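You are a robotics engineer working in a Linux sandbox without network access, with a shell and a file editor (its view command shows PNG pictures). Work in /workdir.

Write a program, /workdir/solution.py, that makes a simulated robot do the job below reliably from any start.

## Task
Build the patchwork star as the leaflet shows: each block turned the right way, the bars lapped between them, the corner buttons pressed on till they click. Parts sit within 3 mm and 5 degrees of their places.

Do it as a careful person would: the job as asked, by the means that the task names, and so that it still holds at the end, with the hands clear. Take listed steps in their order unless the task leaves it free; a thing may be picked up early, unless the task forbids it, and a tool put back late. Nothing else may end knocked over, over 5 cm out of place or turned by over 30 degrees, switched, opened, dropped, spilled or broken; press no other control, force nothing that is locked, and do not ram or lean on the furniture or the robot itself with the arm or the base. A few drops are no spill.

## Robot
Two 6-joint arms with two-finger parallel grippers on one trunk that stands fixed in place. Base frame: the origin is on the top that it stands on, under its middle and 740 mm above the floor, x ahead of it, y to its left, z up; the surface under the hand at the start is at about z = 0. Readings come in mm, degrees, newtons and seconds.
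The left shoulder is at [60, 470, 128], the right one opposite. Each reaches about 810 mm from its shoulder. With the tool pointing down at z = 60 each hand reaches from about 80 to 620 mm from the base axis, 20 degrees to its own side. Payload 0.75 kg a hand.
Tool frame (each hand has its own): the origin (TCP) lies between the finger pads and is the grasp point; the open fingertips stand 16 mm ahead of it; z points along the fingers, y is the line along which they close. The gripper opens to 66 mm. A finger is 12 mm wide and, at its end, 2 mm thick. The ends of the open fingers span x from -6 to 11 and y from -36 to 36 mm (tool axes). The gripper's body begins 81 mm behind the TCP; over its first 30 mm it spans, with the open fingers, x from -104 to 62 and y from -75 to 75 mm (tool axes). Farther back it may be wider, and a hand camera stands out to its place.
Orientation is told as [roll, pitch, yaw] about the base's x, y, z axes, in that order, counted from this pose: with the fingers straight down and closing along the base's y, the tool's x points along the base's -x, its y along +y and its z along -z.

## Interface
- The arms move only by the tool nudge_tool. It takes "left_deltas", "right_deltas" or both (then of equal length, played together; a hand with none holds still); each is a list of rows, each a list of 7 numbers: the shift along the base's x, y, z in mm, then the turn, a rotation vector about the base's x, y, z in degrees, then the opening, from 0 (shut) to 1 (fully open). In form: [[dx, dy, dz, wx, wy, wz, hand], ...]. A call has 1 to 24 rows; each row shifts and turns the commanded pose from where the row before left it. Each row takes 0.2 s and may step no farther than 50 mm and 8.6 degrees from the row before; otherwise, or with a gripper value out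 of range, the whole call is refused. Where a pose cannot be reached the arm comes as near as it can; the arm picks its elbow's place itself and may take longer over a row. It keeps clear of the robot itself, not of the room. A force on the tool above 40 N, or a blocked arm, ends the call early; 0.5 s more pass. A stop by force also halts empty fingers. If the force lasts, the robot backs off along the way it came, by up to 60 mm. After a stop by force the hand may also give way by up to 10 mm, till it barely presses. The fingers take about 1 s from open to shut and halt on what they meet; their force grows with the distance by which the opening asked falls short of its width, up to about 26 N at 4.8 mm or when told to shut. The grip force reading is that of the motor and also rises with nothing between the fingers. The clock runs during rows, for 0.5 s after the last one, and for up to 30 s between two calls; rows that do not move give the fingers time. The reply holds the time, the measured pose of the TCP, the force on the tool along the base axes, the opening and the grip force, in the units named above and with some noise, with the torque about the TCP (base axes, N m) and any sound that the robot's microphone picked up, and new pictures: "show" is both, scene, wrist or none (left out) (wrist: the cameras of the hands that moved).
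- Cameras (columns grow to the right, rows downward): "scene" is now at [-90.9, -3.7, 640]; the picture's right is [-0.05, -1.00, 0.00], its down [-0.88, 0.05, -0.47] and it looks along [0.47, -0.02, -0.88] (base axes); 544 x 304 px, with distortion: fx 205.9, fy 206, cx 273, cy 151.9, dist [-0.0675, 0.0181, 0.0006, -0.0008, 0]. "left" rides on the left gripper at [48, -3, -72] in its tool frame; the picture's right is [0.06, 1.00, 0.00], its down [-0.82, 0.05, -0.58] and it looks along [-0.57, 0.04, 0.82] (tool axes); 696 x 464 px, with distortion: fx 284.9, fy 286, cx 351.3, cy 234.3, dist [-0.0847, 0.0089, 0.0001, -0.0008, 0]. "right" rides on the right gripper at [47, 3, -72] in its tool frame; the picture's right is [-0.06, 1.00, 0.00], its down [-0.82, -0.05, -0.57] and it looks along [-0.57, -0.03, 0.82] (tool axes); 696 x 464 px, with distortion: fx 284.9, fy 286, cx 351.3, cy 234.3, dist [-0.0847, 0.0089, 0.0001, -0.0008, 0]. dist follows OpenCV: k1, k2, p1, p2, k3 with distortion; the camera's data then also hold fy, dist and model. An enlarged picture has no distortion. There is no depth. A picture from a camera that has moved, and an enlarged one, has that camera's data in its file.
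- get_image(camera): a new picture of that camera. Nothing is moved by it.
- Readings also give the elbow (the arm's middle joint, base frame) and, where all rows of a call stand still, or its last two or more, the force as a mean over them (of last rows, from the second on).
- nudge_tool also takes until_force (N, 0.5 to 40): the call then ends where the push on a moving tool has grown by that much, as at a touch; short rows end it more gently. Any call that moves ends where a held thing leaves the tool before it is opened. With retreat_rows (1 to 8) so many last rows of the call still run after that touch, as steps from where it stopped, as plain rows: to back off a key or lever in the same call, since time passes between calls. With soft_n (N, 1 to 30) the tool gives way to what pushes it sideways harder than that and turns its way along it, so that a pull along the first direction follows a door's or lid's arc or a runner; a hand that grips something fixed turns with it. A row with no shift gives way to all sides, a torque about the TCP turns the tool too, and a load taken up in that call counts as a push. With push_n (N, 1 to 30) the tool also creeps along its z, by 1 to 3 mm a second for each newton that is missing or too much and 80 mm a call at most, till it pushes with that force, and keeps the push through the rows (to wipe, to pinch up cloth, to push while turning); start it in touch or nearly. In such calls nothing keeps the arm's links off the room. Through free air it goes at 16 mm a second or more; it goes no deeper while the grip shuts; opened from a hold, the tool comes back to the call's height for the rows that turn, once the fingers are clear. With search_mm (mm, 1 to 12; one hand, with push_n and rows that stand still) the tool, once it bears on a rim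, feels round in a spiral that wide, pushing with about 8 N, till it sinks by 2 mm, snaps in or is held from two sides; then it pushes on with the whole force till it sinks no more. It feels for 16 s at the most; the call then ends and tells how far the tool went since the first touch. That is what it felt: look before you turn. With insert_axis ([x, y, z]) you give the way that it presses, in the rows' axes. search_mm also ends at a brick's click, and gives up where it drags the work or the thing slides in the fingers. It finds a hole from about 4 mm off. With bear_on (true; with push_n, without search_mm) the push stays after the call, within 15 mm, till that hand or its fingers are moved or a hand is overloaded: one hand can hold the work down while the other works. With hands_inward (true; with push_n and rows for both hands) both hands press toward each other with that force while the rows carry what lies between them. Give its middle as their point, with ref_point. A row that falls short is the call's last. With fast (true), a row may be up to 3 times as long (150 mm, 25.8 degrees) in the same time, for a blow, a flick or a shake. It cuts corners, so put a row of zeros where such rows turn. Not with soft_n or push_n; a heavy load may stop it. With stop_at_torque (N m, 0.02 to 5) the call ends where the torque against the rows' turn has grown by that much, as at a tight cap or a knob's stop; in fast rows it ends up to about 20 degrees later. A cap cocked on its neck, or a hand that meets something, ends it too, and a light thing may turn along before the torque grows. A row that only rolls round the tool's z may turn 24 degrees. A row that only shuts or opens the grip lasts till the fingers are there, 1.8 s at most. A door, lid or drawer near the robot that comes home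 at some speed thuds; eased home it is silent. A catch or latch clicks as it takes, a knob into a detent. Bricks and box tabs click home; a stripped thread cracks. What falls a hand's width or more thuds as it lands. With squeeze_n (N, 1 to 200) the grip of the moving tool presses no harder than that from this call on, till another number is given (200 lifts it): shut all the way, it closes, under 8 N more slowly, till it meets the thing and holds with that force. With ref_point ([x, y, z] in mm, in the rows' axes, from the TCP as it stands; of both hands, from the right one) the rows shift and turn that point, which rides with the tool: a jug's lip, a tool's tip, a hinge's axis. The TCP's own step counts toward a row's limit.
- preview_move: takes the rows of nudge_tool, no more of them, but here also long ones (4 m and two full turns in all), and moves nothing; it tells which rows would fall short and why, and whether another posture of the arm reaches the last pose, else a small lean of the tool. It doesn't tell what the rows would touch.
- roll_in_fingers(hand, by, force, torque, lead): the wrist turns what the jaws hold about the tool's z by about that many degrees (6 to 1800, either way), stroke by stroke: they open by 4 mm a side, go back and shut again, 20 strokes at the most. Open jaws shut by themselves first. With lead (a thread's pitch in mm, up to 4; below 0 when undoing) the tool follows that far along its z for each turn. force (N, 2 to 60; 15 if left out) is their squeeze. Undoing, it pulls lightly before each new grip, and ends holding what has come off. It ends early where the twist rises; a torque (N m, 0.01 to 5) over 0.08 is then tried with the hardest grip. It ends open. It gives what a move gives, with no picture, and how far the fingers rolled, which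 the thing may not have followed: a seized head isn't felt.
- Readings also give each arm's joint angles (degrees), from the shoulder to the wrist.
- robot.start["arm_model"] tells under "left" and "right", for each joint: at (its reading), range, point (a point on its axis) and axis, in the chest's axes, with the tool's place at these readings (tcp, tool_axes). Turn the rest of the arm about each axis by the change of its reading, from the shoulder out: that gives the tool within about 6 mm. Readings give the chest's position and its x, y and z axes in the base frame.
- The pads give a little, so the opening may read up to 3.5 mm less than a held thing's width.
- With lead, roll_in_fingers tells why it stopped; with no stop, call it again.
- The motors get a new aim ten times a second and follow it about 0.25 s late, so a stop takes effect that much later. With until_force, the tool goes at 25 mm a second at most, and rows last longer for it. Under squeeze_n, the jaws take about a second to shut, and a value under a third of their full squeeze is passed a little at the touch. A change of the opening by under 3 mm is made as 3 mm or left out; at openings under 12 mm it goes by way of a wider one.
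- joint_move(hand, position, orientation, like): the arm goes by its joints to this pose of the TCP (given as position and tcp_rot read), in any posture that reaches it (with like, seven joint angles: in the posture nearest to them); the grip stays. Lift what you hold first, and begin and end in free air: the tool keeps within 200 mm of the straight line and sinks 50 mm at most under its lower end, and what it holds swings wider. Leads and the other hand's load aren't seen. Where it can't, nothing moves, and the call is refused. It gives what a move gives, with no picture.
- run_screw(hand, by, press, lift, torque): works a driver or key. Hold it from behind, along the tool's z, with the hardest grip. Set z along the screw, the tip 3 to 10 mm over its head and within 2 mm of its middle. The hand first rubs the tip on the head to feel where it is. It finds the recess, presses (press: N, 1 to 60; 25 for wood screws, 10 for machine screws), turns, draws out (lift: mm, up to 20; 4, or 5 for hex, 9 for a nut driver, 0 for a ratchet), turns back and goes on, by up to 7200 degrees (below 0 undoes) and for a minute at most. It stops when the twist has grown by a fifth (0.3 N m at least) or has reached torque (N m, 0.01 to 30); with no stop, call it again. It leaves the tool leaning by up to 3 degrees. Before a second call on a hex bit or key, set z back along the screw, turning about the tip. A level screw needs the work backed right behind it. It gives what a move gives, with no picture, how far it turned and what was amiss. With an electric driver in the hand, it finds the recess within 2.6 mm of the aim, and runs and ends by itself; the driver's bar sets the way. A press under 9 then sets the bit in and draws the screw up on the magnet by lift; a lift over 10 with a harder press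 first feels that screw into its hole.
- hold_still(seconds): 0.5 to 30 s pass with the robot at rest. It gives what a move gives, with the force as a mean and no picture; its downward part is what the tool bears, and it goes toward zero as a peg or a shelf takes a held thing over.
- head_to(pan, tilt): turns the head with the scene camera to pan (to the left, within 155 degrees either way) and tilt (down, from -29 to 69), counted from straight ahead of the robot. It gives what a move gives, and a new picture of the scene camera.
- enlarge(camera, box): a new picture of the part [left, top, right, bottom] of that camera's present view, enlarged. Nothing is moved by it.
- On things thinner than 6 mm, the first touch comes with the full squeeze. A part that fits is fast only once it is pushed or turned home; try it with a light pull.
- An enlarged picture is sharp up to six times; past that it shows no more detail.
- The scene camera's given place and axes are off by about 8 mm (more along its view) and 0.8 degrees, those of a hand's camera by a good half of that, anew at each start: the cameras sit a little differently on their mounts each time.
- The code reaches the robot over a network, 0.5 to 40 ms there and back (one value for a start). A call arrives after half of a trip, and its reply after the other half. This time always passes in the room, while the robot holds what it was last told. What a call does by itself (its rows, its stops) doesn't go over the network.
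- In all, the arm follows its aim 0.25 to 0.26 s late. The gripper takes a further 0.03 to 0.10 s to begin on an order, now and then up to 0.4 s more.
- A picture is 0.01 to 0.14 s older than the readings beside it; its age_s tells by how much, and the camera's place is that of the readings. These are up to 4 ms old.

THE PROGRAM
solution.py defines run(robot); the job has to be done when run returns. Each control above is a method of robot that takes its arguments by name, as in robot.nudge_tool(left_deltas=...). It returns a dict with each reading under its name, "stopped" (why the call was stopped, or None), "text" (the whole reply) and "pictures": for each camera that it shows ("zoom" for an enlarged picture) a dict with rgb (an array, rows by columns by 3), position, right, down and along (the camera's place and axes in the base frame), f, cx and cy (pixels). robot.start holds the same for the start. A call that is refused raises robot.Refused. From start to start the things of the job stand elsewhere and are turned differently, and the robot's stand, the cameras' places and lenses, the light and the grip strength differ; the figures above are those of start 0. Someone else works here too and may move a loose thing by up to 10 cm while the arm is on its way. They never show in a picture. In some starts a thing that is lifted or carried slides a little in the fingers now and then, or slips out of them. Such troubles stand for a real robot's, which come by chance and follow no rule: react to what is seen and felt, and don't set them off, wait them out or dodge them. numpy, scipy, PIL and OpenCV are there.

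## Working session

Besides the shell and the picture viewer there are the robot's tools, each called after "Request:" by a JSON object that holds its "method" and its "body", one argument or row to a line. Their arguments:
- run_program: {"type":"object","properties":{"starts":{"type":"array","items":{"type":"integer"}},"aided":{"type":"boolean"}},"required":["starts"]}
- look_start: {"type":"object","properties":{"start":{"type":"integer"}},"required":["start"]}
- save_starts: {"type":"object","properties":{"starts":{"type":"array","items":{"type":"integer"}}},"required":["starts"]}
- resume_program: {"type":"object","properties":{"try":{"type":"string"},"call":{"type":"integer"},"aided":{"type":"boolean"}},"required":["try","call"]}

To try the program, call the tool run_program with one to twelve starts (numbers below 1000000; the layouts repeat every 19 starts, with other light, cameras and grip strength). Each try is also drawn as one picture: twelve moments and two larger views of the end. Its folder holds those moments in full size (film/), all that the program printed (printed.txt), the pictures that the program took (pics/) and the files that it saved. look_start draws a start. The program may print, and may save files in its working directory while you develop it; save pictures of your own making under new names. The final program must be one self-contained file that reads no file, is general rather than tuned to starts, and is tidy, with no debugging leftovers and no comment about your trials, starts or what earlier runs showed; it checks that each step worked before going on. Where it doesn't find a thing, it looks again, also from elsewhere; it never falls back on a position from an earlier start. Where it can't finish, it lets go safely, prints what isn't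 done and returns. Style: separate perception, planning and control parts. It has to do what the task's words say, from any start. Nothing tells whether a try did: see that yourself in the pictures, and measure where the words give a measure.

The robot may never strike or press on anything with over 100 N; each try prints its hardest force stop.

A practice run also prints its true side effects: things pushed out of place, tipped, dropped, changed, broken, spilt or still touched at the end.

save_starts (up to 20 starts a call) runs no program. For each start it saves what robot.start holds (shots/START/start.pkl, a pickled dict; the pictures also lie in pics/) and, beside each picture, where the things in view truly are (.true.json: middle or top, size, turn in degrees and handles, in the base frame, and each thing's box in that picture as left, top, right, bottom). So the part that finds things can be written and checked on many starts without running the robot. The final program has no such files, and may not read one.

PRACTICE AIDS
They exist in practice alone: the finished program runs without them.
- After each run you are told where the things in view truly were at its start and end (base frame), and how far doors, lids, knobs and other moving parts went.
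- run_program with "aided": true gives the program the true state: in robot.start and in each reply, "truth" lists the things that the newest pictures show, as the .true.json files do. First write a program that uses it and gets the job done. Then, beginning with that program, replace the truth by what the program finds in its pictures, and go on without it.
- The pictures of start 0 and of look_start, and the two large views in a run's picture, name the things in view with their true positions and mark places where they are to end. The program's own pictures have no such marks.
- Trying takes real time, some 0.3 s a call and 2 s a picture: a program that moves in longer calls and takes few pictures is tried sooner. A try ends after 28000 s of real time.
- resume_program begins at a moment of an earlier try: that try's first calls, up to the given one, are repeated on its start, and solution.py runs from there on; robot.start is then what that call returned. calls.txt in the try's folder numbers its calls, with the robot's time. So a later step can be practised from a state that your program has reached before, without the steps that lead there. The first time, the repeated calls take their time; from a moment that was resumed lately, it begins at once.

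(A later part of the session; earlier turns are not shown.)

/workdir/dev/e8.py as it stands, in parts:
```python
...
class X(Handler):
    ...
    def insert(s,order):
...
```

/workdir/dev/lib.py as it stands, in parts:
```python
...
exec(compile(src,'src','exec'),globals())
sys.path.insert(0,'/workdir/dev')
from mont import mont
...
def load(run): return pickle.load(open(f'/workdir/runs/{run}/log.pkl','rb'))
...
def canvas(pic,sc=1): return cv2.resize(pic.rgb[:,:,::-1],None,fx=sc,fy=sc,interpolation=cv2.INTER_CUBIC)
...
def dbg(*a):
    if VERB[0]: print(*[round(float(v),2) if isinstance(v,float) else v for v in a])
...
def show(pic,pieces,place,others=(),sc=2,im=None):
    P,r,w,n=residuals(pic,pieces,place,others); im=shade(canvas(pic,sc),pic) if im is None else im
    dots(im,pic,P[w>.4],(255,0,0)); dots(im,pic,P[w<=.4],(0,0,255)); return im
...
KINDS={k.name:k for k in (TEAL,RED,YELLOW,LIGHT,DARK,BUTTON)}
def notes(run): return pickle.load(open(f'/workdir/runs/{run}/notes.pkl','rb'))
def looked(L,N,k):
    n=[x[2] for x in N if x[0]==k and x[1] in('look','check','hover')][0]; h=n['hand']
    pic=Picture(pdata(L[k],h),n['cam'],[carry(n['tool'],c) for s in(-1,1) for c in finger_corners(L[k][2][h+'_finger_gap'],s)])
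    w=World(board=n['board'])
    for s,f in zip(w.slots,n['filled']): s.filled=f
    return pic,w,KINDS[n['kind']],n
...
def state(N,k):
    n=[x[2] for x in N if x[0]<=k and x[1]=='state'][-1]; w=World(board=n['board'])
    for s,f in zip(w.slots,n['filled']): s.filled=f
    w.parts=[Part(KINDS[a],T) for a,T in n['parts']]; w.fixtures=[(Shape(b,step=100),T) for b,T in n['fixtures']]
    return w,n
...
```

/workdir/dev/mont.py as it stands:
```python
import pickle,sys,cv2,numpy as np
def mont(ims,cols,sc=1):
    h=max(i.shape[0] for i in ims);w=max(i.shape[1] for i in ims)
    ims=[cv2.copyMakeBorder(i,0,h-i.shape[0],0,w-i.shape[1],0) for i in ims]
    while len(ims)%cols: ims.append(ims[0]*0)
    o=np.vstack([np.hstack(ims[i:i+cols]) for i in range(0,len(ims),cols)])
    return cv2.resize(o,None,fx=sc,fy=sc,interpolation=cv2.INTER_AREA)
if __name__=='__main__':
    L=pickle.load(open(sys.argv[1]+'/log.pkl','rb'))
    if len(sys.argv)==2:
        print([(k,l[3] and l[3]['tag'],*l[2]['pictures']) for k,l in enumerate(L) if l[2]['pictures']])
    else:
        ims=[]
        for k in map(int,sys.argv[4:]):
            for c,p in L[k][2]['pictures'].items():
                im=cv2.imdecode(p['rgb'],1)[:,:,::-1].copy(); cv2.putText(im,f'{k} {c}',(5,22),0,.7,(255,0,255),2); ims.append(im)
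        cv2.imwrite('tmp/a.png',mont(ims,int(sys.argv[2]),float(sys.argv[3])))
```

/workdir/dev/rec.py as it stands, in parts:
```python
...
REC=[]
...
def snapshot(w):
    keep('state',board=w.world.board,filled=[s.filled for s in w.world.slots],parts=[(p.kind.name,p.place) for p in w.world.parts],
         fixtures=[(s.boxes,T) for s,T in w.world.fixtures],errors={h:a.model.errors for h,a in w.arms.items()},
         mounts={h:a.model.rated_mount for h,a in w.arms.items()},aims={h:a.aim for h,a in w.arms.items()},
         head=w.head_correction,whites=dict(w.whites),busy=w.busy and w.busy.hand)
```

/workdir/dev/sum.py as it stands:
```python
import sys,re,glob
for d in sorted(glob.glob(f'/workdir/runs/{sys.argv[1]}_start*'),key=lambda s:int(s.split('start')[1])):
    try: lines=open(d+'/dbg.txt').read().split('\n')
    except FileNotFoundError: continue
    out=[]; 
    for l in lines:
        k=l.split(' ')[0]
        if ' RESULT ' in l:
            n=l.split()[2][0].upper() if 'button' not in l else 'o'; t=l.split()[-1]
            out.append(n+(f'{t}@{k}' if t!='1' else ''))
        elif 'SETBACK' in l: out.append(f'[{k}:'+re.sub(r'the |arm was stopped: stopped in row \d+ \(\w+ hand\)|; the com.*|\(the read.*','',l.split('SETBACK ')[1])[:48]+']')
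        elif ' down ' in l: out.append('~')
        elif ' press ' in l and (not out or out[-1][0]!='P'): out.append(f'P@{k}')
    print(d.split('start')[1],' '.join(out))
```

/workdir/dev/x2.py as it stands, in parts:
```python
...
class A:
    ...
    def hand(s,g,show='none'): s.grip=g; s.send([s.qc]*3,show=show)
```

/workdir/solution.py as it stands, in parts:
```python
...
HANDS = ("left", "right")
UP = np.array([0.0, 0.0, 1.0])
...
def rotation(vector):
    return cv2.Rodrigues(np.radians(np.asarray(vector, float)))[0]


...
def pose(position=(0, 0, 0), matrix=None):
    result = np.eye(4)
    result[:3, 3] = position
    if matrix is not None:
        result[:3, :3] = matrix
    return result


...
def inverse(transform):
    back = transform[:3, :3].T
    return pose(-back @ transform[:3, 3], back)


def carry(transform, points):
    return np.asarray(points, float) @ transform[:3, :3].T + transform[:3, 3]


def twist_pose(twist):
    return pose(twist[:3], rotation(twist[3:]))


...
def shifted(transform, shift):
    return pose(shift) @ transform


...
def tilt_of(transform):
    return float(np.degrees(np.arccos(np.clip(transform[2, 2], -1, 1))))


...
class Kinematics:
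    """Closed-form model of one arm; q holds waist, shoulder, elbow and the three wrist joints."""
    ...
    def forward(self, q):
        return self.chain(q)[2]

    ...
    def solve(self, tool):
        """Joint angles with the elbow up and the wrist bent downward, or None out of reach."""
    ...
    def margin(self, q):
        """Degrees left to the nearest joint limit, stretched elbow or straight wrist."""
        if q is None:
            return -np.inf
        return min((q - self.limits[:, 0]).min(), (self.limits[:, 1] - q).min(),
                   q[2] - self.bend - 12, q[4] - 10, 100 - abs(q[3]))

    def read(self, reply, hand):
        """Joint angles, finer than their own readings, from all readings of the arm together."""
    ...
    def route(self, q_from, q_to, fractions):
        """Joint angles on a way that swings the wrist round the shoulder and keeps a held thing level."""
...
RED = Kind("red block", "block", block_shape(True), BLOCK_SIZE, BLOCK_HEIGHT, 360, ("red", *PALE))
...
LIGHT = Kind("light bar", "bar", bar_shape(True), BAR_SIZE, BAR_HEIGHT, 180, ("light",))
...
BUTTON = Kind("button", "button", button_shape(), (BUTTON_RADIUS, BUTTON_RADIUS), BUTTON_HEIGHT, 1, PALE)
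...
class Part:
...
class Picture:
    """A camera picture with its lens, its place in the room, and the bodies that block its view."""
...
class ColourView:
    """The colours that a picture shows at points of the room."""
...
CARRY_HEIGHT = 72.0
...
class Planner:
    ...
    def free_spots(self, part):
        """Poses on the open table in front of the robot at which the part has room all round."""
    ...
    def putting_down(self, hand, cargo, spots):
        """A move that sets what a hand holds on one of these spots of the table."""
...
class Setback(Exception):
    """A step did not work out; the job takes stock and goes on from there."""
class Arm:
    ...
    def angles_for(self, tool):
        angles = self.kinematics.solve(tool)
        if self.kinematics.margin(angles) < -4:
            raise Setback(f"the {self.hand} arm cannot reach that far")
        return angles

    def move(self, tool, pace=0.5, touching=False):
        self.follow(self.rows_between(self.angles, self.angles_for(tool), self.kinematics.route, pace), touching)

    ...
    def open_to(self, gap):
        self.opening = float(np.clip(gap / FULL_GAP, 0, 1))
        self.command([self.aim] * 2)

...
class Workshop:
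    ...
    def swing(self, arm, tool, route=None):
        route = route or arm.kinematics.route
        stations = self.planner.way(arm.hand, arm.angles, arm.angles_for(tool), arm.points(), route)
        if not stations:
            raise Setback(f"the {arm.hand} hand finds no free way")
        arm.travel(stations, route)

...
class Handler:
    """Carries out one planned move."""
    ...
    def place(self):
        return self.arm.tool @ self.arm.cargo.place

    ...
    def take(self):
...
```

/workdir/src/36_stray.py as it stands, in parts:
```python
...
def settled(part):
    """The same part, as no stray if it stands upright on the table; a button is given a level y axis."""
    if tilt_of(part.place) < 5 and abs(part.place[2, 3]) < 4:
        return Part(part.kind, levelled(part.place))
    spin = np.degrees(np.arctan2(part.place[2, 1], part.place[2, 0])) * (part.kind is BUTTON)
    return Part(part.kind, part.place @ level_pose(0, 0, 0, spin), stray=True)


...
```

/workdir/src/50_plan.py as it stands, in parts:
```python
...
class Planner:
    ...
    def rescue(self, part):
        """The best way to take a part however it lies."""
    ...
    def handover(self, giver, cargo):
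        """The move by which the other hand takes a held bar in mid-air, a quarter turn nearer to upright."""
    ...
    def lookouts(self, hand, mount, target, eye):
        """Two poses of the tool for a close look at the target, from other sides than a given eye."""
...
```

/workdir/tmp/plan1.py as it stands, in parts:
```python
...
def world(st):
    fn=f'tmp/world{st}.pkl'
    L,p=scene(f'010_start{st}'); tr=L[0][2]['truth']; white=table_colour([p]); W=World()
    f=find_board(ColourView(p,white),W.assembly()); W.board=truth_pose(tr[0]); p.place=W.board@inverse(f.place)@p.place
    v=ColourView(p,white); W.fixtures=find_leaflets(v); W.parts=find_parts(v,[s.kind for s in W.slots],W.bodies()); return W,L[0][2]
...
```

```bash
cd /workdir && cat >> dev/rec.py <<'EOF'
STAGE=dict(block=0,bar=0,button=0,roll=0.0,most=0)
LOT=[]
def stage(job,move):
    """practice only: lets a part fall on its way, to exercise the recovery"""
    ws=job.workshop
    if not LOT: LOT[:]=[np.random.default_rng(int(REC[0].start['pictures']['scene']['rgb'].sum())),0]
    rng=LOT[0]
    if rng.random()>=STAGE[move.part.kind.family] or LOT[1]>=STAGE['most']: return
    LOT[1]+=1
    h=Handler(ws,move); h.take(); arm=h.arm; K=arm.kinematics
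    end=shifted(move.goal,(CARRY_HEIGHT-move.goal[2,3])*UP)@inverse(arm.cargo.place)
    t=rng.uniform(.1,1); mid=K.forward(K.route(arm.angles,arm.angles_for(end),[t])[0])
    roll=0
    if rng.random()<STAGE['roll']:
        roll=rng.uniform(30,50)*rng.choice([-1,1]); tilted=shifted(mid,25*UP)@twist_pose((0,0,0,roll,0,0))
        if K.margin(K.solve(tilted))>3: mid=tilted
        else: roll=0
    ws.swing(arm,mid)
    dbg('STAGED',move.part.kind.name,h.place[:3,3],round(t,2),round(roll))
    arm.open_to(66); arm.open_to(0); ws.swing(arm,end)
    raise Setback('staged drop')
EOF
cat > dev/build.sh <<'EOF'
#!/bin/bash
# development build: sources + recorder; optional argument: python to append (e.g. STAGE.update(...))
cd /workdir && (cat src/*.py dev/rec.py; echo "$1") > solution.py && python3 -c "import ast;ast.parse(open('solution.py').read())" && wc -l solution.py
EOF
python3 - <<'EOF'
import re
p='/workdir/dev/rec.py'; s=open(p).read()
s=s.replace("parts=[(p.kind.name,p.place) for p in w.world.parts]","parts=[(p.kind.name,p.place,p.stray) for p in w.world.parts]")
open(p,'w').write(s)
p='/workdir/dev/lib.py'; s=open(p).read()
s=s.replace("w.parts=[Part(KINDS[a],T) for a,T in n['parts']]","w.parts=[Part(KINDS[a[0]],*a[1:]) for a in n['parts']]")
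s=s.replace("n=[x[2] for x in N if x[0]==k and x[1] in('look','check','hover')][0]; h=n['hand']\n",
 "n=[x[2] for x in N if k in(x[0],x[2].get('k')) and x[1] in('look','check','hover')][0]; h=n['hand']; k=n.get('k',k)\n")
s+='''
def keep(*a,**k): pass
def seek_views(N,k):
    n=[x[2] for x in N if x[0]==k and x[1]=='seek'][0]
    return [ColourView(Picture({**d,'rgb':cv2.imdecode(d['rgb'],1)},place,bl),white) for d,place,bl,white in n['views']],KINDS[n['kind']],n['spot']
'''
open(p,'w').write(s)
p='/workdir/dev/sum.py'; s=open(p).read()
s=s.replace("        elif ' down ' in l","        elif l.split()[1:2] and l.split()[1] in('STAGED','SEEK','FOUND','RESCUE','HANDOVER','VISIT'): out.append(l.split()[1].lower()+'@'+k)\n        elif ' down ' in l")
open(p,'w').write(s)
EOF
dev/build.sh
cat > tmp/p2.py <<'EOF'
import sys; sys.path.insert(0,'/workdir/dev'); from lib import *
run='014_start%s'%sys.argv[1]
L=load(run); N=notes(run); ks=[x[0] for x in N if x[1]=='state']
w,n=state(N,ks[0]); pl=Planner(w,{h:Kinematics(L[0][2],h) for h in HANDS})
rng=np.random.default_rng(0)
def cargo(m): return Part(m.part.kind,inverse(m.grip))
for kind,rolls in ((LIGHT,(0,90,180)),(RED,(0,90,180)),(BUTTON,(0,90,180))):
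  for roll in rolls:
    for rep in range(2):
        src=[p for p in w.parts if p.kind is kind][rep]; w.parts.remove(src)
        R=pose(matrix=rotation((roll,0,0))); R=shifted(R,-np.r_[carry(R,kind.middle)[:2],carry(R,kind.shape.points)[:,2].min()])
        part=Part(kind,src.place@R,True); out=[]; t=time.time()
        for step in range(5):
            w.parts.append(part); m=pl.rescue(part); w.parts.remove(part)
            if not m: out.append('NOGRIP'); break
            out.append(f'take {m.hand[0]} c{m.cost:.0f} tilt{180-tilt_of(part.place@m.grip):.0f}'); c,h=cargo(m),m.hand
            while kind.family=='bar' and inverse(c.place)[2,2]>-.5:
                m=pl.handover(h,c)
                if not m: out.append('NOHAND'); break
                c,h=cargo(m),m.hand; out.append(f'hand c{m.cost:.0f}')
            if not m: break
            m=pl.putting_down(h,c,pl.free_spots(c))
            if not m: out.append('NOPUT'); break
            part=settled(Part(kind,m.goal)); out.append(f'put {tilt_of(m.goal):.0f}')
            if not part.stray: break
        print(kind.name,roll,src.place[:2,3].round(),' '.join(out),round(time.time()-t,1)); w.parts.append(src)
t=time.time()
for tgt in ((300,0,20),(150,300,10),(450,-500,10),(100,0,10),(560,0,10),(100,-300,10)):
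    print(tgt,[(h,len(pl.lookouts(h,n['mounts'][h],np.array(tgt,float),np.array([-90,0,640.])))) for h in HANDS])
print(time.time()-t)
EOF
python3 tmp/p2.py 110
```

```text
2375 solution.py
light bar 0 [ 310. -224.] take r c5 tilt12 put 0 1.0
light bar 0 [ 340. -123.] take r c5 tilt12 put 0 1.0
light bar 90 [ 348. -172.] take r c26 tilt0 hand c4 put 0 1.3
light bar 90 [ 340. -123.] take r c26 tilt0 hand c4 put 0 1.4
light bar 180 [ 310. -224.] take r c45 tilt12 hand c24 hand c3 put 0 2.2
light bar 180 [ 340. -123.] take r c45 tilt12 hand c24 hand c3 put 0 2.3
red block 0 [142. 350.] take l c6 tilt20 put 0 0.5
red block 0 [337. 357.] take l c5 tilt10 put 0 0.4
red block 90 [444. 258.] take l c27 tilt20 put 90 take r c6 tilt50 put 0 1.0
red block 90 [142. 350.] NOGRIP 0.1
red block 180 [417. 475.] take l c26 tilt30 put 90 take l c6 tilt50 put 0 0.9
red block 180 [444. 258.] take l c26 tilt30 put 90 take l c6 tilt50 put 0 0.9
button 0 [162.  70.] take l c7 tilt0 put 0 1.7
button 0 [152. -40.] take r c7 tilt0 put 0 1.8
button 90 [171. 166.] take l c30 tilt10 put 90 take r c8 tilt50 put 0 4.4
button 90 [162.  70.] take l c30 tilt10 put 90 take r c8 tilt50 put 0 4.4
button 180 [106. 121.] take l c29 tilt40 put 90 take l c8 tilt50 put 0 4.5
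button 180 [171. 166.] take l c29 tilt40 put 90 take l c8 tilt50 put 0 3.7
(300, 0, 20) [('left', 2), ('right', 2)]
(150, 300, 10) [('left', 2), ('right', 0)]
(450, -500, 10) [('left', 0), ('right', 2)]
(100, 0, 10) [('left', 2), ('right', 2)]
(560, 0, 10) [('left', 2), ('right', 2)]
(100, -300, 10) [('left', 0), ('right', 2)]
0.3972775936126709
```

```bash
cd /workdir && dev/build.sh "STAGE.update(block=.25,bar=.35,button=.4,roll=.4,most=8)"
```

```text
2375 solution.py
```

Request:
{"method": "run_program", "body": {
  "starts": [100,101,102,103],
  "aided": true
}}

```text
start 100: the program ran to its end; ended at 6067 s after 2514 calls; force stops 0; side effects: none; picture: runs/015_start100/film.png
truly, at the start (base frame, mm): patchwork board middle [397.0, 124.0, 25.0], turned -92.0 degrees; patchwork block middle [204.0, 254.0, 9.0], turned -22.0 degrees; patchwork block middle [400.0, 385.0, 9.0], turned -2.0 degrees; patchwork block middle [495.0, 525.0, 9.0], turned -117.0 degrees; patchwork block middle [208.0, 408.0, 9.0], turned 14.0 degrees; patchwork block middle [468.0, 309.0, 9.0], turned -175.0 degrees; patchwork block middle [314.0, 386.0, 9.0], turned -101.0 degrees; patchwork block middle [367.0, 304.0, 9.0], turned 174.0 degrees; patchwork block middle [316.0, 476.0, 9.0], turned -54.0 degrees; patchwork block middle [487.0, 389.0, 9.0], turned 5.0 degrees; light bar middle [356.0, -72.0, 14.0], turned -2.0 degrees; light bar middle [375.0, -116.0, 14.0], turned -3.0 degrees; light bar middle [362.0, -158.0, 14.0], turned 1.0 degrees; dark bar middle [346.0, -207.0, 14.0], turned 3.0 degrees; dark bar middle [370.0, -257.0, 14.0], turned -1.0 degrees; dark bar middle [380.0, -300.0, 14.0], turned 0.0 degrees
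truly, at the end (base frame, mm): patchwork board middle [398.0, 125.0, 25.0], turned -92.0 degrees; patchwork block middle [398.0, 125.0, 21.0], turned 178.0 degrees; patchwork block middle [327.0, 128.0, 21.0], turned 88.0 degrees; patchwork block middle [395.0, 54.0, 21.0], turned 178.0 degrees; patchwork block middle [469.0, 123.0, 21.0], turned -92.0 degrees; patchwork block middle [400.0, 196.0, 21.0], turned -2.0 degrees; patchwork block middle [329.0, 199.0, 21.0], turned 178.0 degrees; patchwork block middle [324.0, 56.0, 21.0], turned -92.0 degrees; patchwork block middle [471.0, 194.0, 21.0], turned 88.0 degrees; patchwork block middle [466.0, 51.0, 21.0], turned -2.0 degrees; light bar middle [362.0, 127.0, 26.0], turned -92.0 degrees; light bar middle [433.0, 124.0, 26.0], turned 88.0 degrees; light bar middle [291.0, 129.0, 26.0], turned 88.0 degrees; dark bar middle [394.0, 19.0, 26.0], turned 178.0 degrees; dark bar middle [401.0, 232.0, 26.0], turned -2.0 degrees; dark bar middle [399.0, 161.0, 26.0], turned -2.0 degrees
Setback: the left arm was stopped: stopped in row 9 (left hand): the held thing left the tool; the commanded pose is now the measured one.
Setback: staged drop.
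Setback: staged drop.
Setback: staged drop.
Setback: staged drop.
Setback: no light bar is to be found.
Setback: no light bar is to be found.
Setback: no light bar is to be found.
Setback: no light bar is to be found.
Setback: staged drop.
Setback: staged drop.
Setback: the dark bar does not sit in its place.
Setback: the fingers did not close on the dark bar.
Setback: no dark bar is to be found.
Setback: staged drop.
Setback: staged drop.
Setback: the button does not sit in its place.
Setback: the button is not where it was.
The star is finished.
real time 8188

start 101: the program ran to its end; ended at 2558 s after 1525 calls; force stops 0; side effects: none; picture: runs/015_start101/film.png
truly, at the start (base frame, mm): patchwork board middle [395.0, 106.0, 25.0], turned -82.0 degrees; patchwork block middle [200.0, 282.0, 9.0], turned -116.0 degrees; patchwork block middle [390.0, 396.0, 9.0], turned 7.0 degrees; patchwork block middle [487.0, 532.0, 9.0], turned -103.0 degrees; patchwork block middle [215.0, 480.0, 9.0], turned -12.0 degrees; patchwork block middle [498.0, 306.0, 9.0], turned 174.0 degrees; patchwork block middle [262.0, 388.0, 9.0], turned -110.0 degrees; patchwork block middle [354.0, 309.0, 9.0], turned 176.0 degrees; patchwork block middle [332.0, 521.0, 9.0], turned -103.0 degrees; patchwork block middle [468.0, 431.0, 9.0], turned 2.0 degrees; light bar middle [361.0, -66.0, 14.0], turned 5.0 degrees; light bar middle [326.0, -114.0, 14.0], turned -2.0 degrees; light bar middle [369.0, -160.0, 14.0], turned -1.0 degrees; dark bar middle [333.0, -207.0, 14.0], turned -5.0 degrees; dark bar middle [378.0, -259.0, 14.0], turned 0.0 degrees; dark bar middle [391.0, -325.0, 14.0], turned 3.0 degrees
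truly, at the end (base frame, mm): patchwork board middle [395.0, 106.0, 25.0], turned -82.0 degrees; patchwork block middle [395.0, 106.0, 21.0], turned 98.0 degrees; patchwork block middle [465.0, 117.0, 21.0], turned -81.0 degrees; patchwork block middle [385.0, 177.0, 21.0], turned 8.0 degrees; patchwork block middle [405.0, 36.0, 21.0], turned -172.0 degrees; patchwork block middle [325.0, 96.0, 21.0], turned 98.0 degrees; patchwork block middle [335.0, 25.0, 21.0], turned -81.0 degrees; patchwork block middle [314.0, 166.0, 21.0], turned -171.0 degrees; patchwork block middle [455.0, 187.0, 21.0], turned 99.0 degrees; patchwork block middle [476.0, 46.0, 21.0], turned 8.0 degrees; light bar middle [430.0, 111.0, 26.0], turned 99.0 degrees; light bar middle [360.0, 101.0, 26.0], turned 99.0 degrees; light bar middle [289.0, 90.0, 26.0], turned 98.0 degrees; dark bar middle [411.0, 0.0, 26.0], turned -172.0 degrees; dark bar middle [390.0, 141.0, 26.0], turned 8.0 degrees; dark bar middle [379.0, 211.0, 26.0], turned -172.0 degrees
Setback: staged drop.
Setback: staged drop.
Setback: staged drop.
Setback: staged drop.
Setback: staged drop.
Setback: staged drop.
Setback: staged drop.
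Setback: staged drop.
Setback: the right arm was stopped: stopped in row 22 (right hand): the held thing left the tool; the commanded pose is now the measured one.
Setback: the dark bar is not where it was.
Setback: the left arm was stopped: stopped in row 1 (left hand): the held thing left the tool; the commanded pose is now the measured one.
The star is finished.
real time 3549

start 102: the program ran to its end; ended at 2704 s after 1844 calls; force stops 0; side effects: none; picture: runs/015_start102/film.png
truly, at the start (base frame, mm): patchwork board middle [401.0, 32.0, 25.0], turned -89.0 degrees; patchwork block middle [202.0, 152.0, 9.0], turned -101.0 degrees; patchwork block middle [369.0, 274.0, 9.0], turned 1.0 degrees; patchwork block middle [469.0, 426.0, 9.0], turned -100.0 degrees; patchwork block middle [256.0, 398.0, 9.0], turned -26.0 degrees; patchwork block middle [480.0, 212.0, 9.0], turned 178.0 degrees; patchwork block middle [196.0, 289.0, 9.0], turned -100.0 degrees; patchwork block middle [294.0, 221.0, 9.0], turned 169.0 degrees; patchwork block middle [336.0, 399.0, 9.0], turned -86.0 degrees; patchwork block middle [469.0, 295.0, 9.0], turned -2.0 degrees; light bar middle [348.0, -151.0, 14.0], turned 12.0 degrees; light bar middle [347.0, -217.0, 14.0], turned -4.0 degrees; light bar middle [382.0, -261.0, 14.0], turned 0.0 degrees; dark bar middle [343.0, -300.0, 14.0], turned -2.0 degrees; dark bar middle [413.0, -338.0, 14.0], turned -1.0 degrees; dark bar middle [280.0, -385.0, 14.0], turned -5.0 degrees
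truly, at the end (base frame, mm): patchwork board middle [401.0, 32.0, 25.0], turned -89.0 degrees; patchwork block middle [400.0, 32.0, 21.0], turned 1.0 degrees; patchwork block middle [401.0, -39.0, 21.0], turned -180.0 degrees; patchwork block middle [400.0, 103.0, 21.0], turned 0.0 degrees; patchwork block middle [330.0, 31.0, 21.0], turned 91.0 degrees; patchwork block middle [472.0, 32.0, 21.0], turned -89.0 degrees; patchwork block middle [471.0, 104.0, 21.0], turned 90.0 degrees; patchwork block middle [329.0, 102.0, 21.0], turned -180.0 degrees; patchwork block middle [330.0, -40.0, 21.0], turned -89.0 degrees; patchwork block middle [472.0, -39.0, 21.0], turned 0.0 degrees; light bar middle [365.0, 31.0, 26.0], turned -89.0 degrees; light bar middle [294.0, 30.0, 26.0], turned -89.0 degrees; light bar middle [436.0, 32.0, 26.0], turned 91.0 degrees; dark bar middle [399.0, 139.0, 26.0], turned -179.0 degrees; dark bar middle [400.0, -4.0, 26.0], turned -179.0 degrees; dark bar middle [400.0, 67.0, 26.0], turned -180.0 degrees
Setback: staged drop.
Setback: staged drop.
Setback: the teal block can't be gripped.
Setback: the teal block can't be gripped.
Setback: the teal block can't be gripped.
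Setback: the teal block can't be gripped.
Setback: staged drop.
Setback: staged drop.
Setback: staged drop.
Setback: the left arm was stopped: stopped in row 5 (left hand): the held thing left the tool; the commanded pose is now the measured one.
Setback: staged drop.
Setback: staged drop.
Setback: the right arm was stopped: stopped in row 5 (right hand): the held thing left the tool; the commanded pose is now the measured one.
Setback: staged drop.
Setback: the dark bar does not go in.
Setback: the dark bar does not sit in its place.
The star is finished.
real time 4092

start 103: the program ran to its end; ended at 9058 s after 2834 calls; force stops 0; side effects: none; picture: runs/015_start103/film.png
truly, at the start (base frame, mm): patchwork board middle [371.0, 122.0, 25.0], turned -96.0 degrees; patchwork block middle [273.0, 301.0, 9.0], turned -89.0 degrees; patchwork block middle [401.0, 393.0, 9.0], turned -6.0 degrees; patchwork block middle [485.0, 484.0, 9.0], turned -156.0 degrees; patchwork block middle [293.0, 487.0, 9.0], turned -7.0 degrees; patchwork block middle [469.0, 305.0, 9.0], turned -172.0 degrees; patchwork block middle [271.0, 403.0, 9.0], turned -87.0 degrees; patchwork block middle [382.0, 315.0, 9.0], turned -177.0 degrees; patchwork block middle [371.0, 528.0, 9.0], turned -98.0 degrees; patchwork block middle [485.0, 405.0, 9.0], turned 4.0 degrees; light bar middle [342.0, -71.0, 14.0], turned -4.0 degrees; light bar middle [373.0, -117.0, 14.0], turned -1.0 degrees; light bar middle [406.0, -167.0, 14.0], turned -2.0 degrees; dark bar middle [365.0, -213.0, 14.0], turned -2.0 degrees; dark bar middle [367.0, -253.0, 14.0], turned 2.0 degrees; dark bar middle [356.0, -318.0, 14.0], turned -3.0 degrees
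truly, at the end (base frame, mm): patchwork board middle [372.0, 122.0, 25.0], turned -97.0 degrees; patchwork block middle [372.0, 122.0, 21.0], turned 83.0 degrees; patchwork block middle [301.0, 130.0, 21.0], turned 84.0 degrees; patchwork block middle [380.0, 193.0, 21.0], turned -7.0 degrees; patchwork block middle [363.0, 52.0, 21.0], turned 173.0 degrees; patchwork block middle [442.0, 114.0, 21.0], turned -97.0 degrees; patchwork block middle [450.0, 185.0, 21.0], turned 83.0 degrees; patchwork block middle [434.0, 43.0, 21.0], turned -7.0 degrees; patchwork block middle [309.0, 201.0, 21.0], turned 173.0 degrees; patchwork block middle [293.0, 60.0, 21.0], turned -97.0 degrees; light bar middle [265.0, 134.0, 26.0], turned 83.0 degrees; light bar middle [336.0, 126.0, 26.0], turned 83.0 degrees; light bar middle [407.0, 118.0, 26.0], turned 83.0 degrees; dark bar middle [375.0, 157.0, 26.0], turned 173.0 degrees; dark bar middle [367.0, 87.0, 26.0], turned -6.0 degrees; dark bar middle [359.0, 16.0, 26.0], turned 173.0 degrees
Setback: staged drop.
Setback: the red block is not where it was.
Setback: the teal block is not where it was.
Setback: the red block is not where it was.
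Setback: the red block is not where it was.
Setback: the red block can't be gripped.
Setback: the red block is not where it was.
Setback: the red block is not where it was.
Setback: the red block is not where it was.
Setback: the red block is not where it was.
Setback: the red block is not where it was.
Setback: the red block is not where it was.
Setback: staged drop.
Setback: staged drop.
Setback: the red block is not where it was.
Setback: staged drop.
Setback: staged drop.
Setback: the button is not where it was.
Setback: staged drop.
Setback: the button is not where it was.
Setback: the button is not where it was.
Setback: the button is not where it was.
Setback: the button is not where it was.
Setback: staged drop.
Setback: the button is not where it was.
Setback: the button is not where it was.
Setback: the button is not where it was.
Not in place: button, button, button, button.
real time 11904
```

```bash
cd /workdir && python3 dev/sum.py 015 | sed 's/staged drop/sd/g' | cut -c1-2600; du -sh runs; df -h /workdir | tail -1
```

```text
100 T R R Y T T [209:left : held thing left tool] R staged@255 [258:sd] seek@278 seek@283 seek@289 seek@293 seek@300 found@306 rescue@306 ~ R T ~ L staged@450 [453:sd] seek@473 seek@478 seek@483 seek@489 seek@496 found@502 rescue@502 ~ seek@542 seek@547 seek@551 seek@557 seek@563 seek@567 seek@572 seek@578 seek@582 seek@587 seek@592 seek@597 staged@612 [615:sd] seek@634 found@640 seek@640 seek@646 seek@653 seek@658 seek@662 seek@667 seek@674 seek@680 seek@685 seek@690 seek@694 seek@699 seek@703 seek@707 seek@712 seek@718 seek@724 seek@730 seek@734 seek@738 seek@742 seek@748 rescue@752 handover@764 ~ seek@812 seek@817 seek@822 seek@827 seek@831 seek@838 seek@844 seek@848 seek@853 seek@858 seek@863 seek@868 seek@874 seek@881 seek@886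 seek@894 seek@898 seek@904 seek@910 seek@915 seek@920 seek@926 staged@940 [943:sd] seek@962 seek@967 seek@971 found@975 seek@975 seek@979 seek@984 seek@990 seek@996 seek@1002 seek@1009 seek@1013 seek@1018 seek@1023 seek@1027 rescue@1032 handover@1042 ~ seek@1088 seek@1093 seek@1099 seek@1105 seek@1110 seek@1114 seek@1119 seek@1125 seek@1131 seek@1137 seek@1141 L [1177:no light bar is to be found] seek@1196 seek@1202 seek@1208 seek@1214 seek@1218 seek@1223 seek@1229 seek@1233 seek@1238 seek@1243 seek@1247 [1252:no light bar is to be found] seek@1271 seek@1275 seek@1281 seek@1286 seek@1290 seek@1296 seek@1302 seek@1307 seek@1311 seek@1316 seek@1320 [1325:no light bar is to be found] seek@1344 seek@1348 seek@1355 seek@1361 seek@1365 seek@1369 seek@1373 seek@1381 seek@1386 seek@1391 seek@1395 [1400:no light bar is to be found] seek@1419 seek@1423 seek@1429 found@1435 rescue@1435 handover@1445 ~ L D2@1563 ~ D2@1641 ~ staged@1676 [1679:sd] seek@1698 seek@1703 found@1707 rescue@1707 handover@1717 ~ D ~ staged@1820 [1823:sd] seek@1843 seek@1848 seek@1854 seek@1858 found@1863 visit@1863 P@1888 [1970:dark bar does not sit in its place] seek@1990 seek@1996 found@2001 rescue@2001 [2011:fingers did not close on dark bar] seek@2031 seek@2037 found@2043 rescue@2043 ~ seek@2085 seek@2090 seek@2095 seek@2101 seek@2106 seek@2112 seek@2117 seek@2123 seek@2128 seek@2132 seek@2138 seek@2143 [2148:no dark bar is to be found] seek@2167 found@2172 rescue@2172 handover@2180 ~ D o staged@2286 [2289:sd] staged@2310 [2313:sd] o o o [2430:button does not sit in its place] [2443:button is not where it was] seek@2462 found@2467 o
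101 T2@77 staged@93 [96:sd] R2@134 staged@147 [150:sd] seek@169 seek@174 found@178 rescue@178 ~ R staged@248 [251:sd] seek@271 seek@276 seek@282 seek@289 seek@295 seek@302 seek@308 seek@313 seek@318 seek@322 seek@327 T Y staged@400 [403:sd] seek@422 seek@427 found@431 rescue@431 ~ staged@475 [478:sd] seek@498 seek@503 seek@507 found@513 rescue@513 ~ R T R staged@632 [635:sd] ~ staged@676 [679:sd] seek@699 seek@705 found@710 rescue@710 ~ T ~ L staged@830 [833:sd] seek@853 found@858 rescue@858 handover@870 ~ L ~ L D ~ D ~ D [1149:right : held thing left tool] [1160:dark bar is not where it was] seek@1179 found@1184 rescue@1184 handover@1193 ~ D6@1379 o [1423:left : held thing left tool] o o o
102 T R staged@106 [109:sd] seek@128 found@134 rescue@134 ~ R T4@226 Y T R R staged@343 [346:sd] rescue@360 ~ [399:teal block can't be gripped] [404:teal block can't be gripped] [414:teal block can't be gripped] [419:teal block can't be gripped] seek@434 found@440 rescue@440 ~ ~ staged@498 [501:sd] seek@521 seek@526 found@532 rescue@532 ~ ~ T staged@621 [624:sd] seek@643 found@648 rescue@648 handover@656 ~ L staged@728 [731:sd] seek@750 found@754 rescue@754 ~ [793:left : held thing left tool] staged@812 [815:sd] seek@834 found@840 rescue@840 handover@848 ~ L staged@922 [925:sd] seek@944 found@949 rescue@949 handover@960 ~ L D [1068:right : held thing left tool] staged@1086 [1089:sd] seek@1108 seek@1113 found@1118 rescue@1118 handover@1126 ~ D [1402:dark bar does not go in] ~ D4@1527 P@1538 [1563:dark bar does not sit in its place] seek@1583 found@1590 rescue@1590 handover@1601 handover@1617 ~ D D o o o o
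103 T R staged@103 [106:sd] seek@125 seek@129 seek@135 seek@142 seek@148 seek@153 seek@157 seek@161 seek@166 seek@170 seek@176 seek@181 seek@187 seek@193 seek@200 seek@204 seek@210 seek@216 seek@222 seek@227 seek@233 seek@239 found@244 rescue@244 [246:red block is not where it was] seek@265 seek@272 seek@279 seek@285 seek@291 seek@296 seek@300 seek@304 found@308 seek@308 seek@314 seek@320 seek@328 seek@333 seek@337 seek@343 seek@347 seek@351 seek@356 seek@360 seek@366 found@371 rescue@371 [375:teal block is not where it was] seek@395 seek@399 seek@405 seek@410 seek@416 seek@420 seek@425 seek@429 seek@433 seek@437 seek@442 seek@447 seek@452 seek@456 seek@463 seek@468 found@473 rescue@473 [476:red block is not where it was] seek@496 seek@500 seek@506 seek@513 seek@519 seek@526 seek@530 found@534 seek@534 seek@540 seek@544 seek@551 seek@557 seek@561 seek@566 seek@572 seek@578 seek@582 seek@587 seek@593 found@598 rescue@598 [600:red block is not where it was] seek@619 seek@623 seek@631 seek@637 seek@644 seek@649 seek@655 seek@659 seek@663 seek@667 seek@672 seek@678 seek@683 seek@688 seek@693 seek@700 seek@707 seek@711 seek@717 seek@723 seek@729 seek@733 seek@737 found@743 [743:red block can't be gripped] seek@762 found@766 seek@766 seek@772 seek@777 seek@784 found@789 rescue@789 [792:red block is not where it was] seek@812 seek@816 seek@821 seek@826 seek@832 seek@838 seek@843 seek@848 seek@853 seek@858 seek@862 seek@868 seek@873 seek@878 seek@884 seek@891 seek@897 seek@901 seek@907 seek@913 seek@919 seek@924 seek@928 seek@935 found@940 rescue@940 [943:red block is not where it was] seek@963 seek@969 seek@974 seek@980 seek@985 seek@990 seek@994 seek@998 seek@1002 seek@1007 seek@1013 seek@1018 seek@1023 seek@1027 seek@1034 found@1039 rescue@1039 [1041:red block is not where it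 was] seek@1060 seek@1065 seek@1070 seek@1076 seek@1081 seek@1086 seek@1090 seek@1094 seek@1100 seek@1105 seek@1110 seek@1115 seek@1121 seek@1127 seek@1135 found@1140 rescue@1140 [1142:red block is not where it was] seek@1161 seek@1166 seek@1171 seek@1177 seek@1183 seek@1189 seek@1194 seek@1198 seek@1202 seek@1207 seek@1212 seek@1217 seek@1222 seek@1226 seek@1232 seek@1239 seek@1243 seek@1249 seek@1253 seek@1258 seek@1262 seek@1266 seek@1272 [1282:red block is not where it was] seek@1301 seek@1305 seek@1312 seek@1317 seek@1323 seek@1328 seek@1333 seek@1337 seek@1341 seek@1345 seek@1350 seek@1355 seek@1361 seek@1366 seek@1373 seek@1378 seek@1385 seek@1391 seek@1397 seek@1402 seek@1406 seek@1412 found@1417 rescue@1417 [1420:red block is not where it was] seek@1440 seek@1445 seek@1449 seek@1
8.3G	runs
/dev/vda        252G  9.7G   72G  12% /
```

```bash
cd /workdir && cat > dev/seeks.py <<'EOF'
import sys; sys.path.insert(0,'/workdir/dev'); from lib import *
run=sys.argv[1]; a,b=int(sys.argv[2]),int(sys.argv[3])
L=load(run)
seen={}
for k in range(a,b):
    for t in L[k][2].get('truth') or []:
        seen[t['name'],tuple(np.round(t['centre']).astype(int))]=(k,t)
for (n,c),(k,t) in sorted(seen.items()): print(k,n,c,{x:v for x,v in t.items() if x not in('name','centre','box','boxes')})
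EOF
python3 dev/seeks.py 015_start103 110 140 | cut -c1-200; grep -E "STAGED|SEEK|FOUND|RESCUE|SETBACK|SURVEY" runs/015_start103/dbg.txt | head -36 | cut -c1-150
```

```text
139 dark bar (np.int64(356), np.int64(-318), np.int64(14)) {'size': [229.0, 16.0, 28.0], 'yaw': -3.0, 'tilt': 0, 'foot_top_z': [0.0, 28.0]}
139 dark bar (np.int64(365), np.int64(-213), np.int64(14)) {'size': [229.0, 16.0, 28.0], 'yaw': -2.0, 'tilt': 0, 'foot_top_z': [0.0, 28.0]}
139 dark bar (np.int64(367), np.int64(-253), np.int64(14)) {'size': [229.0, 16.0, 28.0], 'yaw': 2.0, 'tilt': 0, 'foot_top_z': [0.0, 28.0]}
139 light bar (np.int64(342), np.int64(-71), np.int64(14)) {'size': [229.0, 16.0, 28.0], 'yaw': -4.0, 'tilt': 0, 'foot_top_z': [0.0, 28.0]}
139 light bar (np.int64(373), np.int64(-117), np.int64(14)) {'size': [229.0, 16.0, 28.0], 'yaw': -1.0, 'tilt': 0, 'foot_top_z': [0.0, 28.0]}
139 light bar (np.int64(406), np.int64(-167), np.int64(14)) {'size': [229.0, 16.0, 28.0], 'yaw': -2.0, 'tilt': 0, 'foot_top_z': [0.0, 28.0]}
139 patchwork block (np.int64(271), np.int64(403), np.int64(9)) {'size': [54.0, 54.0, 18.0], 'yaw': -87.0, 'tilt': 0, 'foot_top_z': [0.0, 18.0]}
139 patchwork block (np.int64(273), np.int64(301), np.int64(9)) {'size': [54.0, 54.0, 18.0], 'yaw': -89.0, 'tilt': 0, 'foot_top_z': [0.0, 18.0]}
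139 patchwork block (np.int64(293), np.int64(487), np.int64(9)) {'size': [54.0, 54.0, 18.0], 'yaw': -7.0, 'tilt': 0, 'foot_top_z': [0.0, 18.0]}
139 patchwork block (np.int64(300), np.int64(131), np.int64(21)) {'size': [54.0, 54.0, 18.0], 'yaw': 84.0, 'tilt': 0, 'foot_top_z': [12.0, 30.0]}
139 patchwork block (np.int64(309), np.int64(201), np.int64(21)) {'size': [54.0, 54.0, 18.0], 'yaw': 174.0, 'tilt': 0, 'foot_top_z': [12.0, 30.0]}
139 patchwork block (np.int64(382), np.int64(315), np.int64(9)) {'size': [54.0, 54.0, 18.0], 'yaw': -177.0, 'tilt': 0, 'foot_top_z': [0.0, 18.0]}
139 patchwork block (np.int64(418), np.int64(313), np.int64(27)) {'size': [54.0, 54.0, 18.0], 'yaw': 90.0, 'tilt': 0, 'foot_top_z': [18.0, 36.0]}
139 patchwork block (np.int64(469), np.int64(305), np.int64(9)) {'size': [54.0, 54.0, 18.0], 'yaw': -172.0, 'tilt': 0, 'foot_top_z': [0.0, 18.0]}
139 patchwork block (np.int64(485), np.int64(405), np.int64(9)) {'size': [54.0, 54.0, 18.0], 'yaw': 4.0, 'tilt': 0, 'foot_top_z': [0.0, 18.0]}
139 patchwork board (np.int64(371), np.int64(122), np.int64(25)) {'size': [244.0, 244.0, 49.0], 'yaw': -96.0, 'tilt': 0, 'foot_top_z': [0.0, 49.0]}
51 SURVEY 20 20
103 STAGED red block [413.3  313.25  71.93] 0.54 0
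106 SETBACK staged drop
125 SEEK teal block 1.45 [372.48 189.22] [343.89 302.13  34.43]
129 SEEK teal block 1.49 [ 140. -540.] [ 281.98 -542.47   47.23]
135 SEEK teal block 1.45 [420. 270.] [351.33 304.03  31.22]
142 SEEK teal block 1.18 [ 420. -540.] [ 447.27 -687.57   55.29]
148 SEEK teal block 0.65 [140. 540.] [245.06 386.6   33.3 ]
153 SEEK teal block 0.63 [140. 270.] [262.63 399.78  11.3 ]
157 SEEK teal block 0.63 [420. 540.] [262.44 399.1   12.79]
161 SEEK teal block 0.44 [420.   0.] [420.   0.  10.]
166 SEEK teal block 0.42 [140.   0.] [140.   0.  10.]
170 SEEK teal block 0.34 [ 140. -270.] [ 140. -270.   10.]
176 SEEK teal block 0.19 [ 420. -270.] [ 420. -270.   10.]
181 SEEK red block 1.51 [372.48 189.22] [462.53 302.59  26.2 ]
187 SEEK red block 1.5 [420. 270.] [461.89 302.53  26.49]
193 SEEK red block 1.22 [ 140. -540.] [  64.99 -712.74   66.05]
200 SEEK red block 1.16 [ 420. -540.] [ 388.61 -560.41   27.74]
204 SEEK red block 0.69 [420. 540.] [270.65 473.76  28.24]
210 SEEK red block 0.69 [140. 540.] [271.51 473.2   28.86]
216 SEEK red block 0.57 [420.   0.] [272.66 130.88  32.88]
222 SEEK red block 0.56 [140. 270.] [271.43 130.71  35.4 ]
227 SEEK red block 0.52 [140.   0.] [287.76 130.53  29.27]
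233 SEEK red block 0.2 [ 140. -270.] [ 140. -270.   10.]
239 SEEK red block 0.15 [ 420. -270.] [ 420. -270.   10.]
244 FOUND True [ 591.11 -393.26   69.36] 39
244 SURVEY 17 18
244 RESCUE right red block [ 591.11 -393.26   69.36] cost 6.48 room 14.0 pad [ 0.  0. 12.] dir [-0.   -0.77 -0.64]
246 SETBACK the red block is not where it was
265 SEEK teal block 1.22 [ 594.15 -381.43] [ 660.44 -541.84   72.64]
272 SEEK teal block 1.44 [420. 270.] [338.96 299.17  41.27]
279 SEEK teal block 1.34 [ 140. -540.] [  55.11 -718.84   73.87]
285 SEEK teal block 1.19 [ 420. -540.] [ 339.07 -573.14   37.39]
291 SEEK teal block 0.64 [140. 540.] [263.42 399.29  11.35]
296 SEEK teal block 0.64 [420. 540.] [263.   399.34  11.57]
300 SEEK teal block 0.64 [140. 270.] [262.47 398.8   13.08]
```

```bash
cd /workdir && cat > dev/sv.py <<'EOF'
import sys; sys.path.insert(0,'/workdir/dev'); from lib import *
run=sys.argv[1]; N=notes(run); ims=[]
for k in map(int,sys.argv[3:]):
    views,kind,spot=seek_views(N,k)
    f=[x[2]['place'] for x in N if x[0]==k and x[1]=='found']
    for v in views:
        im=canvas(v.picture)
        if f: show(v.picture,kind.pieces,f[0],im=im)
        ims.append(cv2.resize(im,(696,464) if im.shape[1]<800 else (887,464)))
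rows=[np.hstack(ims[i:i+3]) for i in range(0,len(ims),3)]
cv2.imwrite('tmp/a.png',cv2.resize(np.vstack(rows),None,fx=float(sys.argv[2]),fy=float(sys.argv[2]),interpolation=cv2.INTER_AREA))
EOF
python3 dev/sv.py 015_start103 0.85 129 244; sed -n '/^129 /,/^130 /p' runs/015_start103/dbg.txt | cut -c1-150 | sort -k2 | awk 'NR%4==0' | head -12
```

```text
1328    try [  -5.09 -225.57   62.93] 143 98 q 0.05 [0.0, 0.18, 0.0] 571 like 0.71 ev -1350.67 False
1328    try [  -5.09 -225.57   62.93] 37 98 q 0.05 [0.0, 0.19, 0.0] 550 like 0.71 ev -1296.33 False
1328    try [  -7.66 -239.97   59.06] 140 103 q 0.05 [0.0, 0.18, 0.0] 571 like 0.67 ev -1340.42 False
1328    try [  -7.66 -239.97   59.06] 40 180 q 0.05 [0.0, 0.19, 0.0] 550 like 0.7 ev -1293.87 False
1328    try [  -8.03 -225.58   58.71] 142 0 q 0.05 [0.0, 0.18, 0.0] 571 like 0.73 ev -1358.36 False
1328    try [  -8.04 -225.58   58.71] 38 99 q 0.05 [0.0, 0.19, 0.0] 550 like 0.72 ev -1301.25 False
239    try [  24.71 -382.91   33.43] 122 150 q 0.29 [0.0, 0.4, 0.3] 368 like 0.0 ev -377.6 False
593    try [  25.84 -359.69   39.78] 112 108 q 0.3 [0.03, 0.47, 0.45] 320 like 0.0 ev -320.0 False
239    try [  26.74 -381.11   36.07] 54 151 q 0.26 [0.02, 0.39, 0.26] 358 like 0.0 ev -411.6 False
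593    try [  29.22 -362.24   33.06] 64 -62 q 0.36 [0.02, 0.44, 0.64] 357 like 0.0 ev -269.4 False
593    try [  30.34 -366.6    26.03] 118 7 q 0.45 [0.05, 0.6, 0.62] 355 like 0.0 ev -137.0 True
2491    try [  30.98 -366.23    1.4 ] 65 167 q 0.5 [0.0, 0.44, 0.71] 238 like 0.0 ev -51.6 TrueTraceback (most recent call last):
  File "/workdir/dev/sv.py", line 8, in <module>
    if f: show(v.picture,kind.pieces,f[0],im=im)
          ~~~~^^^^^^^^^^^^^^^^^^^^^^^^^^^^^^^^^^
  File "/workdir/dev/lib.py", line 39, in show
    P,r,w,n=residuals(pic,pieces,place,others); im=shade(canvas(pic,sc),pic) if im is None else im
            ~~~~~~~~~^^^^^^^^^^^^^^^^^^^^^^^^^
  File "/workdir/dev/lib.py", line 36, in residuals
    f,s=pic.edges_across(px,n,3); v=s*np.exp(-.5*(f/1.2)**2); t=v.sum(1)
        ~~~~~~~~~~~~~~~~^^^^^^^^
  File "src", line 589, in edges_across
  File "src", line 589, in <genexpr>
  File "src", line 533, in sample
cv2.error: OpenCV(4.12.0) /io/opencv/modules/imgproc/src/imgwarp.cpp:1703: error: (-215:Assertion failed) !_map1.empty() in function 'remap'
```

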